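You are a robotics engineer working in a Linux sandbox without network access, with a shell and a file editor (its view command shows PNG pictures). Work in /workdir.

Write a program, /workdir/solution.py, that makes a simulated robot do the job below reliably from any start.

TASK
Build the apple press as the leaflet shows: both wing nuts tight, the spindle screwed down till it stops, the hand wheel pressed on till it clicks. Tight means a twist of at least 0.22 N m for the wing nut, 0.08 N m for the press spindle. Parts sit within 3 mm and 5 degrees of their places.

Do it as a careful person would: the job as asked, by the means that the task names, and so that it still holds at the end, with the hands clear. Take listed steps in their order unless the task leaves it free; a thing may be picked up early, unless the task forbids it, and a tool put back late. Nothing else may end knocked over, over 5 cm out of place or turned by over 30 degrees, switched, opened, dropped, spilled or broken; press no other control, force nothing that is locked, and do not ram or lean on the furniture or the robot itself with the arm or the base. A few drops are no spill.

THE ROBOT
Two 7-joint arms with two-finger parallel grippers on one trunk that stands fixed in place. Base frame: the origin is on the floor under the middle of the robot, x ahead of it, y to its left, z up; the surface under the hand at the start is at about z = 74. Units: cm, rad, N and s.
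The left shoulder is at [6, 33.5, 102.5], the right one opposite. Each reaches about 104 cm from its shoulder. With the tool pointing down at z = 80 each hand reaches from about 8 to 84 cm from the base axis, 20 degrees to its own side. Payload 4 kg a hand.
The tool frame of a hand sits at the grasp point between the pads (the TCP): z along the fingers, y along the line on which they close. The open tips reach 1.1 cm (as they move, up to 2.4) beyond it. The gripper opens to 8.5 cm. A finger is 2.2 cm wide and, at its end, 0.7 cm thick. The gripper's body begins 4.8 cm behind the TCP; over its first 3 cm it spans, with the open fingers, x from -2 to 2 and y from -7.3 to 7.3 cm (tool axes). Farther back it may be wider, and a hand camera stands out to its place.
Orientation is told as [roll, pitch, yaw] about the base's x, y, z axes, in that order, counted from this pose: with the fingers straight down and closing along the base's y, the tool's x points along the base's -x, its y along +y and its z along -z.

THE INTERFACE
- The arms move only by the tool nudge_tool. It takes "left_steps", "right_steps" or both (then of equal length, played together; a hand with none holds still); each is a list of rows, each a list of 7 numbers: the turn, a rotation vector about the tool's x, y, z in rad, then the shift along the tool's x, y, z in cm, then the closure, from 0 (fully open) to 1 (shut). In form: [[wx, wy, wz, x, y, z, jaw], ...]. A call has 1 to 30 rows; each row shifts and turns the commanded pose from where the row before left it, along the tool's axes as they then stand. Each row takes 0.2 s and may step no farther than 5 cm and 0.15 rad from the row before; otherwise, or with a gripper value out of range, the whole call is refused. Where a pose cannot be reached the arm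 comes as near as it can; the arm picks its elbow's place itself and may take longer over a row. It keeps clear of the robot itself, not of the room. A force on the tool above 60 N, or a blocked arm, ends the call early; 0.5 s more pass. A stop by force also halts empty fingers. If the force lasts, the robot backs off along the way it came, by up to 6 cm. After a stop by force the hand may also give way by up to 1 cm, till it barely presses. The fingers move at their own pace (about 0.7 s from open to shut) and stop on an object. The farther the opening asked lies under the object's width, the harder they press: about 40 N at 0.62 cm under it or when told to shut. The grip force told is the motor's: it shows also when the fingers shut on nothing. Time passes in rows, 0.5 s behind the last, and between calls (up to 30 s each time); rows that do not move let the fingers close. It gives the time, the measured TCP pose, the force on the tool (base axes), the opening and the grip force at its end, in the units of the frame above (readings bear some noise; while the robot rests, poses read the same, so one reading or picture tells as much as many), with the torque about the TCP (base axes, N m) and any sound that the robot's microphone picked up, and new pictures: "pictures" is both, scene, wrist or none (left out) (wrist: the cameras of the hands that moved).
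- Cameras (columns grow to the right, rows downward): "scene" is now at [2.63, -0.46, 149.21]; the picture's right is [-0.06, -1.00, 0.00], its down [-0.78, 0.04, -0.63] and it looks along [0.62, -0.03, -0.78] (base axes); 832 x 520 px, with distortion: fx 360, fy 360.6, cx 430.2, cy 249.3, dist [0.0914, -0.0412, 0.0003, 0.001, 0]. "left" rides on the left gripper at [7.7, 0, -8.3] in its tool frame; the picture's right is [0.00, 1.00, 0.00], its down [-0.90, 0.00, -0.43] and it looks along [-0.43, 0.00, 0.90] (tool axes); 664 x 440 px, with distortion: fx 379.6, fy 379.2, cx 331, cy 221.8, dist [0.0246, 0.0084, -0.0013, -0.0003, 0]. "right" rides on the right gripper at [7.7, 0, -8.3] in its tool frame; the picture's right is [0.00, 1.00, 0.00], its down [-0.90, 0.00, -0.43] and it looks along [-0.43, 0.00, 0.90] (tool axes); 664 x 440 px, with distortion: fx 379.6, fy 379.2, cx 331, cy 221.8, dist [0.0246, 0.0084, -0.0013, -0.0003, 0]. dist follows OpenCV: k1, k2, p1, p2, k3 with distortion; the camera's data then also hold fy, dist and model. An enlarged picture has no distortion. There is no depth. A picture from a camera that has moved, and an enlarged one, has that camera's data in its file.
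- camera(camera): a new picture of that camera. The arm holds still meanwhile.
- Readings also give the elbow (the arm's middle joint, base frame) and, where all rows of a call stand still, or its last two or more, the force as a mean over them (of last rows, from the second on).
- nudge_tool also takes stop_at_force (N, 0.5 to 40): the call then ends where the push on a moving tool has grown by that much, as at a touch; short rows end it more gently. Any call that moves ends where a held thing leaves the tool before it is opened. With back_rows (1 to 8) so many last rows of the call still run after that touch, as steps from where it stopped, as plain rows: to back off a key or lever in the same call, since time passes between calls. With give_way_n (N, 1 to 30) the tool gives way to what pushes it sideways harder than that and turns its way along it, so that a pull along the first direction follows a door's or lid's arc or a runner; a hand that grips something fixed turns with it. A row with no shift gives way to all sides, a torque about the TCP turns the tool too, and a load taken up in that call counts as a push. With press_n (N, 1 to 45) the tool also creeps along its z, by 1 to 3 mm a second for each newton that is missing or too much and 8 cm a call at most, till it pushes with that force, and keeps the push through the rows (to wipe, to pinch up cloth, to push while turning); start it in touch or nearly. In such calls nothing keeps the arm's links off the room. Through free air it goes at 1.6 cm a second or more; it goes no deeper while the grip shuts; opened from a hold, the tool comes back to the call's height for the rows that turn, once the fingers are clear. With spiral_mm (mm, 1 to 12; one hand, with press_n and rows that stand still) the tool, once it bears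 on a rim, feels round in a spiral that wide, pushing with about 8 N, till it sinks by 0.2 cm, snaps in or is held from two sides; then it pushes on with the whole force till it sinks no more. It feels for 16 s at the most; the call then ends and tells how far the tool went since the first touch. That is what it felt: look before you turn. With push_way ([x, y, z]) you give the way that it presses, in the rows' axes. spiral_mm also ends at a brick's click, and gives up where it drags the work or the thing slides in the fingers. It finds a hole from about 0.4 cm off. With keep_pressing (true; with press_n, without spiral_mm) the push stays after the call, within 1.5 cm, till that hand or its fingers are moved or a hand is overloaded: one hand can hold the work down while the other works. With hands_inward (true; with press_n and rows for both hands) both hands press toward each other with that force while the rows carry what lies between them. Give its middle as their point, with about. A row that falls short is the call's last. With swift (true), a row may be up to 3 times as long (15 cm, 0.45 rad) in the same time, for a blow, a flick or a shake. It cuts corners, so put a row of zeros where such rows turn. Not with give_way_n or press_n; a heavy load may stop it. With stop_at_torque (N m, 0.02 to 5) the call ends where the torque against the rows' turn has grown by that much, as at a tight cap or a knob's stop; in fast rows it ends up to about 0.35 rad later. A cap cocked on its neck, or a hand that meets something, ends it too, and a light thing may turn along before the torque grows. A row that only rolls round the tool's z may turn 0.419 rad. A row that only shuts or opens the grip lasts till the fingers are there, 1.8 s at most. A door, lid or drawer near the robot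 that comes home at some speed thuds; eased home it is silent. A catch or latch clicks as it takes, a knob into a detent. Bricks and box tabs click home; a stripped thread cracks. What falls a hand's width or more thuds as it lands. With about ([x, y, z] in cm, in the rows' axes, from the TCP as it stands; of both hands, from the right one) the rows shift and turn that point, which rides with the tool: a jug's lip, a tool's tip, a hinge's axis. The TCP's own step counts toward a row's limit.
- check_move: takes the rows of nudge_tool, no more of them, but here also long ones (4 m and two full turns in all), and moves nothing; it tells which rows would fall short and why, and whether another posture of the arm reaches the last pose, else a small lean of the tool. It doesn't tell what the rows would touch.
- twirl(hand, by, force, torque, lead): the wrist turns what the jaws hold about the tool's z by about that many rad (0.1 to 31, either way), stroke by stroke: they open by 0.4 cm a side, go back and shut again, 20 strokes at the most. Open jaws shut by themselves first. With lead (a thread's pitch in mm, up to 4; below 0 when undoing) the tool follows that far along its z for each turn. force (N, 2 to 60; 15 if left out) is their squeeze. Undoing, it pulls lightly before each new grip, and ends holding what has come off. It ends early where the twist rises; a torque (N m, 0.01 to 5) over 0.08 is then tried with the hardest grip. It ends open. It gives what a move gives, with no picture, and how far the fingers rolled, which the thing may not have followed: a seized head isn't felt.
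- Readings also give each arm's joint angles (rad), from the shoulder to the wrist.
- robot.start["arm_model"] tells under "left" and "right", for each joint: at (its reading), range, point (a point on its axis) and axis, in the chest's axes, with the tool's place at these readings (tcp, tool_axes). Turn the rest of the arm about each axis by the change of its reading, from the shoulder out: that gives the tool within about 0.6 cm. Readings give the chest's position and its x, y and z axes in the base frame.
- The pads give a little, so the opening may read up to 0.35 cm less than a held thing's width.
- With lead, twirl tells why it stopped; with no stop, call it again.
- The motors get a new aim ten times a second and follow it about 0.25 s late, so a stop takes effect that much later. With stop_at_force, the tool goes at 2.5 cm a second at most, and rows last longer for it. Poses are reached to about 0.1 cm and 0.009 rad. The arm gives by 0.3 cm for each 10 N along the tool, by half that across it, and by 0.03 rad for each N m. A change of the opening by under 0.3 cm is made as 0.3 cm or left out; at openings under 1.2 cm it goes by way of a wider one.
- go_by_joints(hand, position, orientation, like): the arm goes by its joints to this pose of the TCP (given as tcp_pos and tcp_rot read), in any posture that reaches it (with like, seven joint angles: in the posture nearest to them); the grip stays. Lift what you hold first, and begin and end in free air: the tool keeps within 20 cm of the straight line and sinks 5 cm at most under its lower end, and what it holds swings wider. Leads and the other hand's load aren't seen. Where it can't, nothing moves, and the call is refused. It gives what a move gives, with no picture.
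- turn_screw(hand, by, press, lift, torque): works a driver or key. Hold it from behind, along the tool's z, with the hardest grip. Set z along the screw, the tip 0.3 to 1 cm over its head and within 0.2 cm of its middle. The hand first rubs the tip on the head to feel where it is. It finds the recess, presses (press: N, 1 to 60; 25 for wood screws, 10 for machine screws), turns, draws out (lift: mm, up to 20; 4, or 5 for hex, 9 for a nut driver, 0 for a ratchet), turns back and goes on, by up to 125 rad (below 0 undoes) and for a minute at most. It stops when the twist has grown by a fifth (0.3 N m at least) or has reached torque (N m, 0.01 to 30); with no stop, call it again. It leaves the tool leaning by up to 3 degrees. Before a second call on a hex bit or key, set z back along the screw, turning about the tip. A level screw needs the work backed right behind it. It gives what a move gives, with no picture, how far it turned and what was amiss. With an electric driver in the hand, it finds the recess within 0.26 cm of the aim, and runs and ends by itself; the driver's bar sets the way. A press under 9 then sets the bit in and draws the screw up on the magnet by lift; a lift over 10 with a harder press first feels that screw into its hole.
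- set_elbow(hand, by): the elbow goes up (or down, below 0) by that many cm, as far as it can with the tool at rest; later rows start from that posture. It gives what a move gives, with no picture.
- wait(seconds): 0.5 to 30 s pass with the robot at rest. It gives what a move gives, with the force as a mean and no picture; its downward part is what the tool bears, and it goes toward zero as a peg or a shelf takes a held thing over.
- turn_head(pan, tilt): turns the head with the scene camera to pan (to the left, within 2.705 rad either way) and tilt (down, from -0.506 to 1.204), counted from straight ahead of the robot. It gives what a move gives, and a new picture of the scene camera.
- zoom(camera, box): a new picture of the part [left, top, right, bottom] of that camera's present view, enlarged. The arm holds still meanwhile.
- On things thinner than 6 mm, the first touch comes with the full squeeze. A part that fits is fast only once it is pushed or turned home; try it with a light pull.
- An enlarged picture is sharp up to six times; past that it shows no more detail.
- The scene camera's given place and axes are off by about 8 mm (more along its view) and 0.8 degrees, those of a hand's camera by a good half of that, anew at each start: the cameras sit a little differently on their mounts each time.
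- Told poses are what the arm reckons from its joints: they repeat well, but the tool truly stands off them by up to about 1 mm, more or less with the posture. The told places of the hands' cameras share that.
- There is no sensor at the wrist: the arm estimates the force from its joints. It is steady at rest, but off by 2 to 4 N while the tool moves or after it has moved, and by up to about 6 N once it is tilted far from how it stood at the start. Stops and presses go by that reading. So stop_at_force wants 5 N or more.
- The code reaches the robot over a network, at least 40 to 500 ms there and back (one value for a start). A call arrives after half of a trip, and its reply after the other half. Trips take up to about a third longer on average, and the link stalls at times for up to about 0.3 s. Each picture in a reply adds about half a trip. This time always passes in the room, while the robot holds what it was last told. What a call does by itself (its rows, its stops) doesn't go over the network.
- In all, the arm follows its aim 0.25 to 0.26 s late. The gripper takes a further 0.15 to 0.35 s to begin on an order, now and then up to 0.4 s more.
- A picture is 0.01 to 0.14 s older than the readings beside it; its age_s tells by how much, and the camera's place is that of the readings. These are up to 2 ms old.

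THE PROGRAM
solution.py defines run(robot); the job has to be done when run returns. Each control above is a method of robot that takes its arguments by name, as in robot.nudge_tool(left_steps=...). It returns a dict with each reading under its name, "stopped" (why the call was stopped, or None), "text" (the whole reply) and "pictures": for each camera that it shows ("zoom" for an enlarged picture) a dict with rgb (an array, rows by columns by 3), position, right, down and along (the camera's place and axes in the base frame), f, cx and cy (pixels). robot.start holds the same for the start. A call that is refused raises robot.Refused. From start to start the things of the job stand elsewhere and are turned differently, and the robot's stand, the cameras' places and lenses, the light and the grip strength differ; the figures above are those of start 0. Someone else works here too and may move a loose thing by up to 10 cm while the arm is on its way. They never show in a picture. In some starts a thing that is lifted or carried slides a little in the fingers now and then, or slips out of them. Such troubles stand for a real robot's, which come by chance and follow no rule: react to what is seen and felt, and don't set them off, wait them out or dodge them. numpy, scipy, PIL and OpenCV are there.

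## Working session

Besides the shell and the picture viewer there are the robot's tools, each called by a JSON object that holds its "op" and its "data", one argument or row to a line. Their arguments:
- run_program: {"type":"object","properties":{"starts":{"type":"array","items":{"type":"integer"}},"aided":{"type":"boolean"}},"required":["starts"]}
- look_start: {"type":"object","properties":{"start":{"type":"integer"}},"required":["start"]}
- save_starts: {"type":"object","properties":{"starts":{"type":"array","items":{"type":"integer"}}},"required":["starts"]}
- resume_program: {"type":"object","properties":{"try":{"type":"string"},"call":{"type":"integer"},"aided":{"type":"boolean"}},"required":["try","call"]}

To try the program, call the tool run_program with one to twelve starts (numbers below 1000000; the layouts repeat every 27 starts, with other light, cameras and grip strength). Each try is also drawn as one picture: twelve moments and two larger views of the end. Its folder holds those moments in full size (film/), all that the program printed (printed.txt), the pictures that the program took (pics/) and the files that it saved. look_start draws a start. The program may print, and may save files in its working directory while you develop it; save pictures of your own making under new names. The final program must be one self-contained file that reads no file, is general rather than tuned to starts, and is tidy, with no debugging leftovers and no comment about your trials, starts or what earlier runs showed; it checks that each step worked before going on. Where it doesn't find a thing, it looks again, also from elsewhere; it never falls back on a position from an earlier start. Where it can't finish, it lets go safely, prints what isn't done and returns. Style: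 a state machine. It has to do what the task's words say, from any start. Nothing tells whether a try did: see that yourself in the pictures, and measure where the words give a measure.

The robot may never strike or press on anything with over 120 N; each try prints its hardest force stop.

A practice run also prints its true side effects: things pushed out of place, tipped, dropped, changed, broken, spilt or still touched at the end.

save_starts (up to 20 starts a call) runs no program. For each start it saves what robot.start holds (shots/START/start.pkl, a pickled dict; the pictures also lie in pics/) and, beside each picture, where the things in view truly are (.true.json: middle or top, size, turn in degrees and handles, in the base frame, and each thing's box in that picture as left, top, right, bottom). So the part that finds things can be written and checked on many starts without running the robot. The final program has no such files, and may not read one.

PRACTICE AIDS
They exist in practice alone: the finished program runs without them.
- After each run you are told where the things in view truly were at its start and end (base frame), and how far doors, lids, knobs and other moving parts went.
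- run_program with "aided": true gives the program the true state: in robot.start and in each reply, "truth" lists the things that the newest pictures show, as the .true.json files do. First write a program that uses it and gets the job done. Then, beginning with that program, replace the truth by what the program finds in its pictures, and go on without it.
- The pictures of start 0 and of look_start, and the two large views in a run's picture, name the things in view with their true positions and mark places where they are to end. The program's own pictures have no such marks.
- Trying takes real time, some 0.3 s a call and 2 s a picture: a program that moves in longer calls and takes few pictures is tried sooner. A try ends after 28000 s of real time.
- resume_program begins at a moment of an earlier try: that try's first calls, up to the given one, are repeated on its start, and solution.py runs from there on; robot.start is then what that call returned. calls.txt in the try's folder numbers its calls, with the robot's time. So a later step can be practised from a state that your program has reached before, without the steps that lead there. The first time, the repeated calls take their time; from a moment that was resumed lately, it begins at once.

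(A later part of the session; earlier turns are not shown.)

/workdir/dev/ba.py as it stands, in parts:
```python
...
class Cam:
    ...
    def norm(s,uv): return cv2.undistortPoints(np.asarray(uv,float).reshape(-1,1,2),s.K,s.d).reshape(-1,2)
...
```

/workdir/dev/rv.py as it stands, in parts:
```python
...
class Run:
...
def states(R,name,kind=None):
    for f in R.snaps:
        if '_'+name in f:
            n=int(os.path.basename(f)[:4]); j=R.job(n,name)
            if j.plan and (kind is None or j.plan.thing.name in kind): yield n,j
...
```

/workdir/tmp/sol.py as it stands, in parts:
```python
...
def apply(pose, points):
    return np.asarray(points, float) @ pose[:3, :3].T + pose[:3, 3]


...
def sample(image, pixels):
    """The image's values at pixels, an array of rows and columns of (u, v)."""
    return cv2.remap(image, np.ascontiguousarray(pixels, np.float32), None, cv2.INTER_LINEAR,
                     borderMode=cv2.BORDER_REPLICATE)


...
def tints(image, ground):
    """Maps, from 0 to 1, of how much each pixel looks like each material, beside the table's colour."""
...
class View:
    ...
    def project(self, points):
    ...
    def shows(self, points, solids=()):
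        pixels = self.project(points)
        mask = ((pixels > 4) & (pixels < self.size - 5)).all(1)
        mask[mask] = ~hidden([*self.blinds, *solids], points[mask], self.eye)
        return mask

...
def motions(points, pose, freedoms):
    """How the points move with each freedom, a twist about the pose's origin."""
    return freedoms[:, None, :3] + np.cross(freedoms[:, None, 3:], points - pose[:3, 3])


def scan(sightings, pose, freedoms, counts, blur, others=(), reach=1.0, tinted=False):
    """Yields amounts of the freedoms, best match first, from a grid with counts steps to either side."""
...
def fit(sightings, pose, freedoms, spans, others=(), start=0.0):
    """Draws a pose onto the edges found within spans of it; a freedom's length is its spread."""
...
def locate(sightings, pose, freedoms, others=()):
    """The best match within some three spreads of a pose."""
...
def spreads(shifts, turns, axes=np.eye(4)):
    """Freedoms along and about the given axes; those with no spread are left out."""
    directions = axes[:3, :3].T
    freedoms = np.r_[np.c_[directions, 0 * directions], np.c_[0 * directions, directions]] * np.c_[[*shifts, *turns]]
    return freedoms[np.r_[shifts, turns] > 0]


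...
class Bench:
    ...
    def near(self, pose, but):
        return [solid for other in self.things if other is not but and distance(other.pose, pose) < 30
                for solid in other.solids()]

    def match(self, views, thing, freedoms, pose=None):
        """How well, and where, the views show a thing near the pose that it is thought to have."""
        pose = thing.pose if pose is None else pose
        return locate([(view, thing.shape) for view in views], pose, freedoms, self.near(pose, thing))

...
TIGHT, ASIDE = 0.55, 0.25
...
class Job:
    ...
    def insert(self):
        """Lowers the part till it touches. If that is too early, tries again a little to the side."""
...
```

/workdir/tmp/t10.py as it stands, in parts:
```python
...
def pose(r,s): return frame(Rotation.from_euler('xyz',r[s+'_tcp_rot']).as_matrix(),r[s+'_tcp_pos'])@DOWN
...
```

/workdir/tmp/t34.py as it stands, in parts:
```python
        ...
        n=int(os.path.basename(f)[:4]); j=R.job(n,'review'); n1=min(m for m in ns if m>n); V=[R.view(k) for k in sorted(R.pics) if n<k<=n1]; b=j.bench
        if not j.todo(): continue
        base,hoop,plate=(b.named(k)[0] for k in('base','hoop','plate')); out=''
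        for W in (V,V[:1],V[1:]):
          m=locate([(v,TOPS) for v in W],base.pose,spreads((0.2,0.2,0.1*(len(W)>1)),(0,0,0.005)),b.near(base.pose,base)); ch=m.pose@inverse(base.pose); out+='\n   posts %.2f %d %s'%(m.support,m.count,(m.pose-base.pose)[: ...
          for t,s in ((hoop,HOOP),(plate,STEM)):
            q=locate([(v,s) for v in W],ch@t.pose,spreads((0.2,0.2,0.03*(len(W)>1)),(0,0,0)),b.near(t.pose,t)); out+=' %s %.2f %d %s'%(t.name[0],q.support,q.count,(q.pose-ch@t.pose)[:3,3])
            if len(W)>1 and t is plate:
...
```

View /workdir/tmp/a.png

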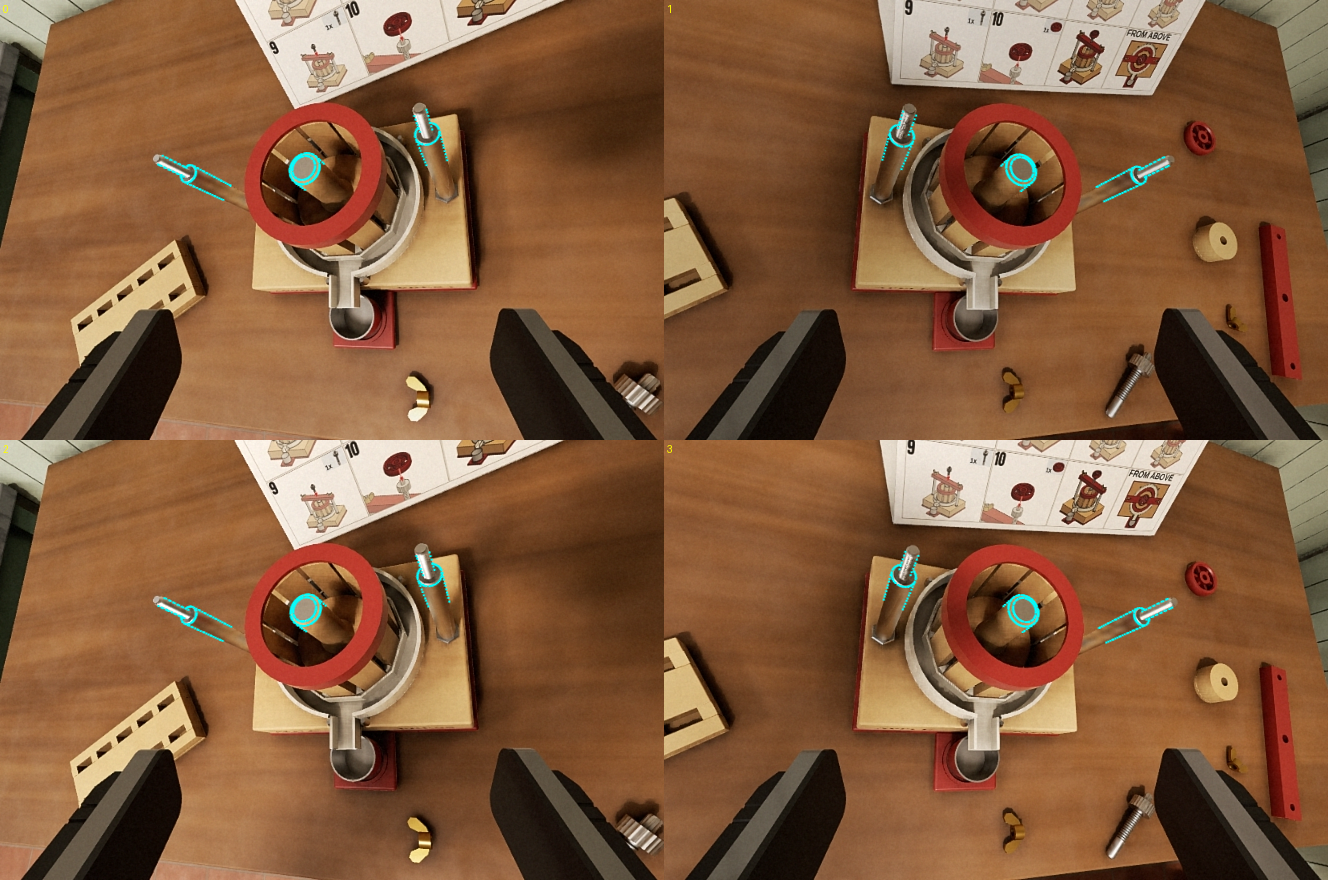

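```bash
cd /workdir
sed -e 's/if not j.todo(): continue/if j.todo(): continue/' -e 's/for W in (V,V\[:1\],V\[1:\])/for W in (V,)/' -e 's/0.03\*(len/0.1*(len/' tmp/t34.py > tmp/t35.py && python3 tmp/t35.py 029 | paste - - &
cd /workdir && cat > tmp/t36.py <<'E'
"""approach views: plain against tinted locate"""
import sys; sys.path.insert(0,'/workdir/dev')
from rv import *
np.set_printoptions(precision=2,suppress=True)
def colour(sightings,pose,others):
    total=0
    for view,shape in sightings:
        maps=tints(view.image,view.ground)
        for tint,weight,marks in shape.marks:
            marks=apply(pose,marks); marks=marks[view.shows(marks,others)]
            if len(marks): total+=weight*sample(maps[tint],view.project(marks)[None]).mean()
    return total
def locate2(sightings, pose, freedoms, others=()):
    travel = 3 * np.linalg.norm(motions(apply(pose, sightings[0][1].skin), pose, freedoms), axis=2).max(1)
    step = 0.1
    while np.prod(2 * np.floor(travel / step) + 1) > 6000: step *= 1.15
    starts = scan(sightings, pose, freedoms, np.floor(travel / step), 0.5 * step, others, reach=3.0,tinted=True)
    matches = [fit(sightings, pose, freedoms, (1.2 * step, 0.12, 0.08, 0.05, 0.04), others, start) for start in itertools.islice(starts, 5)]
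    return max(matches, key=lambda match: match.support - 0.005 * match.oddness+0.5*colour(sightings,match.pose,others))
for d in sorted(sum((glob.glob('/workdir/runs/%s*'%a) for a in sys.argv[1:]),[])):
    R=Run(os.path.basename(d))
    for n,j in states(R,'approach',['spindle']):
        th=j.plan.thing; b=j.bench; k=min(m for m in R.pics if m>n); v=R.view(k); fr=spreads((0.3,0.3,0.03),(0,0,0.06)); o=b.near(th.pose,th); S=[(v,th.shape)]
        a=locate(S,th.pose,fr,o); c=locate2(S,th.pose,fr,o)
        print(d[-3:],k,th.name,'%.2f %.2f'%(a.support,c.support),'col %.2f %.2f'%(colour(S,a.pose,o),colour(S,c.pose,o)),'diff %.2f'%np.abs(apply(a.pose-c.pose,th.shape.skin)).max(),flush=True)
E
python3 tmp/t36.py 029 027 023; wait
```

```text
100 667 spindle 0.51 0.51 col 0.83 0.83 diff 0.00
101 693 spindle 0.63 0.63 col 0.54 0.54 diff 0.00
102 676 spindle 0.66 0.66 col 0.63 0.63 diff 0.00
103 655 spindle 0.65 0.65 col 0.37 0.37 diff 0.00
104 660 spindle 0.58 0.58 col 0.99 0.99 diff 0.00
104 681 spindle 0.59 0.59 col 0.72 0.72 diff 0.00
105 702 spindle 0.70 0.70 col 0.53 0.53 diff 0.00
106 681 spindle 0.35 0.35 col 0.95 0.95 diff 0.00
106 695 spindle 0.46 0.46 col 0.98 0.98 diff 0.00
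106 717 spindle 0.65 0.65 col 0.05 0.05 diff 0.00
107 693 spindle 0.64 0.64 col 0.15 0.15 diff 0.00
108 743 spindle 0.68 0.68 col 0.77 0.77 diff 0.00
110 672 spindle 0.71 0.71 col 0.58 0.58 diff 0.00
111 37 spindle 0.39 0.39 col 0.98 0.98 diff 0.00
111 50 spindle 0.50 0.50 col 0.75 0.75 diff 0.00
111 711 spindle 0.65 0.65 col 0.71 0.71 diff 0.00
113 731 spindle 0.82 0.82 col 0.53 0.53 diff 0.00
114 734 spindle 0.68 0.68 col 0.17 0.17 diff 0.00
115 722 spindle 0.40 0.48 col 0.50 0.99 diff 0.74
116 695 spindle 0.65 0.65 col 0.63 0.63 diff 0.00
117 692 spindle 0.60 0.60 col 0.84 0.84 diff 0.00
118 704 spindle 0.66 0.66 col 0.64 0.64 diff 0.00
114 982 ((-0.1, 0.1), (-0.1, 0.1)) 	   posts 0.54 62 [-0.28 -0.11 -0.  ] h 0.81 298 [-0.12  0.06 -0.17] p 0.62 116 [-0.1   0.07 -0.06]
116 921 ((0.1, 0), (9, 9)) 	   posts 0.69 52 [-0.06  0.05  0.  ] h 0.90 281 [ 0.12 -0.07  0.09] p 0.77 73 [ 0.12 -0.06  0.18]
117 928 ((0.1, -0.2), (0.2, -0.3)) 	   posts 0.65 38 [ 0.37 -0.24 -0.  ] h 0.80 297 [ 0.04 -0.13 -0.04] p 0.96 26 [ 0.22 -0.23  0.03]
118 931 ((0.1, 0.1), (0.1, 0)) 	   posts 0.68 35 [0.47 0.23 0.  ] h 0.77 296 [-0.03  0.03 -0.05] p 0.81 28 [0.05 0.04 0.1 ]
119 953 ((0.1, 0.2), (0.1, 0.1)) 	   posts 0.65 43 [0.03 0.12 0.  ] h 0.91 284 [ 0.06  0.39 -0.05] p 0.80 66 [0.1  0.28 0.1 ]
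120 914 ((0.1, 0), (0.3, -0.1)) 	   posts 0.78 46 [-0.1  -0.09  0.  ] h 0.91 280 [ 0.14 -0.01  0.02] p 0.42 54 [ 0.31 -0.04  0.07]
121 1009 ((0.1, -0.1), (0.2, -0.1)) 	   posts 0.64 37 [ 0.15 -0.05  0.  ] h 0.86 296 [ 0.16 -0.13  0.01] p 0.64 41 [ 0.15 -0.15  0.15]
shown	
119 679 spindle 0.56 0.56 col 0.97 0.97 diff 0.00
120 687 spindle 0.71 0.71 col 0.67 0.67 diff 0.00
121 750 spindle 0.67 0.67 col 0.57 0.57 diff 0.00
```

```bash
cd /workdir && nproc && sed -e "s/states(R,'approach',\['spindle'\])/states(R,'approach',['spindle','nut','cup','pan','hoop','plate','beam','wheel'])/" -e 's/fr=spreads((0.3,0.3,0.03),(0,0,0.06))/fr=spreads((0.3,0.3,0.03),(0,0,0.06*(len(twins_at(th.kind,th.pose))<3)))/' -e 's/^        a=locate/        if th.carrier: continue\n        a=locate/' tmp/t36.py > tmp/t37.py && (python3 tmp/t37.py 029 > tmp/o1.txt & python3 tmp/t37.py 027 023 > tmp/o2.txt; wait) && cat tmp/o1.txt tmp/o2.txt | awk '{n[$3]++; if($4<m[$3]||!($3 in m))m[$3]=$4; c[$3]+=$8} $10>0.03||$4<0.5||$8<0.15{print} END{for(k in n)print k,n[k],m[k],c[k]/n[k]}'
sed -e 's/(v,TOPS) for v in W\],base.pose/(v,BEAM) for v in W],base.pose/; s/base,hoop,plate=(b.named(k)\[0\] for k in(.base./base,hoop,plate=(b.named(k)[0] for k in("beam"/' tmp/t35.py > tmp/t38.py && python3 tmp/t38.py 029 | paste - -
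```

```text
2
114 959 wheel 0.63 0.63 col 0.03 0.03 diff 0.00
115 722 spindle 0.40 0.48 col 0.50 0.99 diff 0.74
101 1020 wheel 0.62 0.62 col 0.09 0.09 diff 0.00
105 333 nut 0.86 0.86 col 0.10 0.10 diff 0.00
106 681 spindle 0.35 0.35 col 0.95 0.95 diff 0.00
106 695 spindle 0.46 0.46 col 0.98 0.98 diff 0.00
106 717 spindle 0.65 0.65 col 0.05 0.05 diff 0.00
111 37 spindle 0.39 0.39 col 0.98 0.98 diff 0.00
113 398 nut 0.89 0.89 col 0.08 0.08 diff 0.00
pan 25  1.38
spindle 25  0.6616
wheel 22  0.552273
nut 52  0.673846
beam 23  0.705217
plate 22  0.730455
hoop 22  0.785455
cup 23  0.383478
114 982 ((-0.1, 0.1), (-0.1, 0.1)) 	   posts 0.75 530 [-0.19 -0.11 -0.11] h 0.81 298 [-0.2   0.06 -0.06] p 0.60 115 [-0.17  0.07  0.03]
116 921 ((0.1, 0), (9, 9)) 	   posts 0.69 548 [0.06 0.05 0.  ] h 0.90 281 [-0.   -0.07  0.09] p 0.78 73 [-0.   -0.06  0.17]
117 928 ((0.1, -0.2), (0.2, -0.3)) 	   posts 0.78 540 [ 0.3  -0.28 -0.04] h 0.80 295 [ 0.11 -0.08 -0.01] p 0.96 26 [ 0.3  -0.18  0.04]
118 931 ((0.1, 0.1), (0.1, 0)) 	   posts 0.70 532 [ 0.47  0.14 -0.  ] h 0.77 297 [-0.04  0.13 -0.04] p 0.86 25 [0.05 0.13 0.08]
119 953 ((0.1, 0.2), (0.1, 0.1)) 	   posts 0.78 548 [ 0.03  0.38 -0.12] h 0.90 286 [0.05 0.13 0.07] p 0.82 65 [0.12 0.02 0.17]
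120 914 ((0.1, 0), (0.3, -0.1)) 	   posts 0.62 532 [-0.08 -0.05 -0.08] h 0.91 280 [ 0.11 -0.05  0.1 ] p 0.50 52 [0.36 0.03 0.05]
121 1009 ((0.1, -0.1), (0.2, -0.1)) 	   posts 0.63 546 [ 0.22 -0.1  -0.04] h 0.86 294 [ 0.08 -0.08  0.05] p 0.69 39 [ 0.09 -0.1   0.15]
shown	
```

```bash
cd /workdir && cat tmp/sub.py && diff -r src tmp/src_029 && echo same; cat src/10_geometry.py | sed -n 1,200p
```

```text
def _p(p): return '/workdir/'+(p if '/' in p else 'src/'+p+('' if p.endswith('.py') else '.py'))
def sub(p,a,b):
    p=_p(p); s=open(p).read(); assert s.count(a)==1,(p,s.count(a),a); open(p,'w').write(s.replace(a,b))
def cut(p,start,end,new):
    """replace from start (inclusive) up to end (exclusive; None = EOF)"""
    p=_p(p); s=open(p).read(); a=s.index(start); b=s.index(end,a+1) if end else len(s)
    open(p,'w').write(s[:a]+new+s[b:])
same
"""Builds the apple press of the leaflet with two arms and their hand cameras.

The parts are known by their shapes. They are found by matching their outlines in pictures,
taken with a grip that suits both the place they lie in and the place they go to, set in under
a force guard, and looked at again. Lengths are in cm, angles in rad, poses are 4 x 4 matrices.
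"""
import contextlib
import itertools
from collections import Counter, namedtuple
from dataclasses import dataclass
from functools import lru_cache
from math import acos, atan2, ceil, cos, hypot, pi, radians, sin, sqrt

import cv2
import numpy as np
from scipy.spatial.transform import Rotation

TABLE = 74.0
X, Y, Z = np.eye(3)
DOWN = np.diag([-1.0, 1.0, -1.0, 1.0])


class Trouble(Exception):
    """A step did not go as it should; it may leave a doubt about where a thing is."""

    def __init__(self, message, doubt=None):
        super().__init__(message)
        self.doubt = doubt


# ---------------------------------------------------------------------------------- poses

def frame(rotation=np.eye(3), position=(0.0, 0.0, 0.0)):
    pose = np.eye(4)
    pose[:3, :3], pose[:3, 3] = rotation, position
    return pose


def shift(vector):
    return frame(position=vector)


def turn(vector, about=(0.0, 0.0, 0.0)):
    """The turn by a rotation vector about a point."""
    rotation = cv2.Rodrigues(np.asarray(vector, float))[0]
    return frame(rotation, about - rotation @ about)


def lifted(poses, height):
    return shift(Z * height) @ poses


def flat(x, y, z, yaw=0.0):
    return shift((x, y, z)) @ turn(Z * yaw)


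def inverse(pose):
    return frame(pose[:3, :3].T, -pose[:3, :3].T @ pose[:3, 3])


def apply(pose, points):
    return np.asarray(points, float) @ pose[:3, :3].T + pose[:3, 3]


def unit(vector):
    vector = np.asarray(vector, float)
    return vector / (np.linalg.norm(vector, axis=-1, keepdims=True) + 1e-12)


def heading(angle):
    return np.array([cos(angle), sin(angle), 0.0])


def grown(points, margin):
    return np.vstack([points + margin * way for way in (X, -X, Y, -Y)])


def yaw_of(pose):
    return atan2(pose[1, 0], pose[0, 0])


def wrap(angle, period=2 * pi):
    return (angle + period / 2) % period - period / 2


def turn_between(a, b):
    """The rotation vector, in base axes, that takes the axes of a to those of b."""
    return Rotation.from_matrix(b[:3, :3] @ a[:3, :3].T).as_rotvec()


def distance(a, b):
    return float(np.linalg.norm(a[:3, 3] - b[:3, 3]))


def angle(a, b):
    return float(np.linalg.norm(turn_between(a, b)))


def displace(pose, twist):
    """The pose shifted by twist[:3] and turned by twist[3:] about its origin, in base axes."""
    return shift(twist[:3]) @ turn(twist[3:], pose[:3, 3]) @ pose


def blend(a, b, share):
    return displace(a, share * np.r_[b[:3, 3] - a[:3, 3], turn_between(a, b)])


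def line(a, b, step=3.0, swing=0.12):
    """Evenly spaced poses after a, up to and with b."""
    count = max(1, ceil(distance(a, b) / step), ceil(angle(a, b) / swing))
    return [blend(a, b, k / count) for k in range(1, count + 1)]


# --------------------------------------------------------------------------------- solids

class Solid(namedtuple('Solid', 'pose half bore')):
    """A box of these half sizes or, where bore is a radius, a tube about its z."""

    def moved(self, pose):
        return Solid(pose @ self.pose, self.half, self.bore)

    def local(self, points):
        return (points - self.pose[:3, 3]) @ self.pose[:3, :3]

    def distances(self, points):
        """Signed distances of points from the surface."""
        local = np.abs(self.local(points))
        if self.bore is None:
            out = local - self.half
        else:
            radius = np.hypot(local[..., 0], local[..., 1])
            across = radius - self.half[0]
            if self.bore:
                across = np.maximum(across, self.bore - radius)
            out = np.stack([across, local[..., 2] - self.half[2]], -1)
        return np.linalg.norm(np.maximum(out, 0), axis=-1) + np.minimum(out.max(-1), 0)

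    def hides(self, points, eye, skin=0.04):
        """Which of the points the solid hides from the eye."""
        start = self.local(points)
        way = self.local(eye) - start + 1e-9
        ends = np.stack([(sign * (self.half - skin) - start) / way for sign in (-1, 1)])
        enter, leave = np.maximum(ends.min(0).max(1), 0), np.minimum(ends.max(0).min(1), 1)
        if self.bore is None:
            return enter < leave
        square = (way[:, :2] ** 2).sum(1)
        middle = -(start[:, :2] * way[:, :2]).sum(1) / square
        miss = (start[:, :2] ** 2).sum(1) - middle ** 2 * square
        outer, inner = (np.sqrt(np.maximum(radius ** 2 - miss, 0) / square)
                        for radius in (self.half[0] - skin, self.bore + skin * (self.bore > 0)))
        enter, leave = np.maximum(enter, middle - outer), np.minimum(leave, middle + outer)
        return (enter < leave) & ((enter < middle - inner) | (leave > middle + inner))

    def surface(self, spacing):
        """Points spread over the surface."""
        def spread(low, high):
            return np.linspace(low, high, ceil((high - low) / spacing) + 1)

        if self.bore is None:
            grid = np.stack(np.meshgrid(*[spread(-h, h) for h in self.half]), -1).reshape(-1, 3)
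            return apply(self.pose, grid[(np.abs(grid) > self.half - 1e-6).any(1)])
        points = []
        for radius in spread(self.bore, self.half[0]):
            on_wall = radius == self.half[0] or 0 < radius == self.bore
            count = max(1, ceil(2 * pi * radius / spacing))
            for z in spread(-self.half[2], self.half[2]) if on_wall else (-self.half[2], self.half[2]):
                points += [radius * heading(2 * pi * k / count) + Z * z for k in range(count)]
        return apply(self.pose, points)


def box(xs, ys, zs):
    ends = np.array([xs, ys, zs], float)
    return Solid(shift(ends.mean(1)), np.abs(ends[:, 1] - ends[:, 0]) / 2, None)


def tube(radius, zs, bore=0.0, at=(0.0, 0.0)):
    return Solid(shift((*at, (zs[0] + zs[1]) / 2)), np.array([radius, radius, (zs[1] - zs[0]) / 2]), bore)


def bar(a, b, width, thickness):
    """A box round the stretch from a to b in the y-z plane, this wide along x."""
    a, b = np.array([0.0, *a]), np.array([0.0, *b])
    along = unit(b - a)
    half = np.array([width, thickness, np.linalg.norm(b - a) + 0.7 * thickness]) / 2
    return Solid(frame(np.c_[X, np.cross(along, X), along], (a + b) / 2), half, None)


def both_sides(solids):
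    """The solids with their twins half a turn round z."""
    return list(solids) + [solid.moved(turn(Z * pi)) for solid in solids]


def hidden(solids, points, eye):
    mask = np.zeros(len(points), bool)
    for solid in solids:
        mask |= solid.hides(points, eye)
    return mask


class Obstacles:
```

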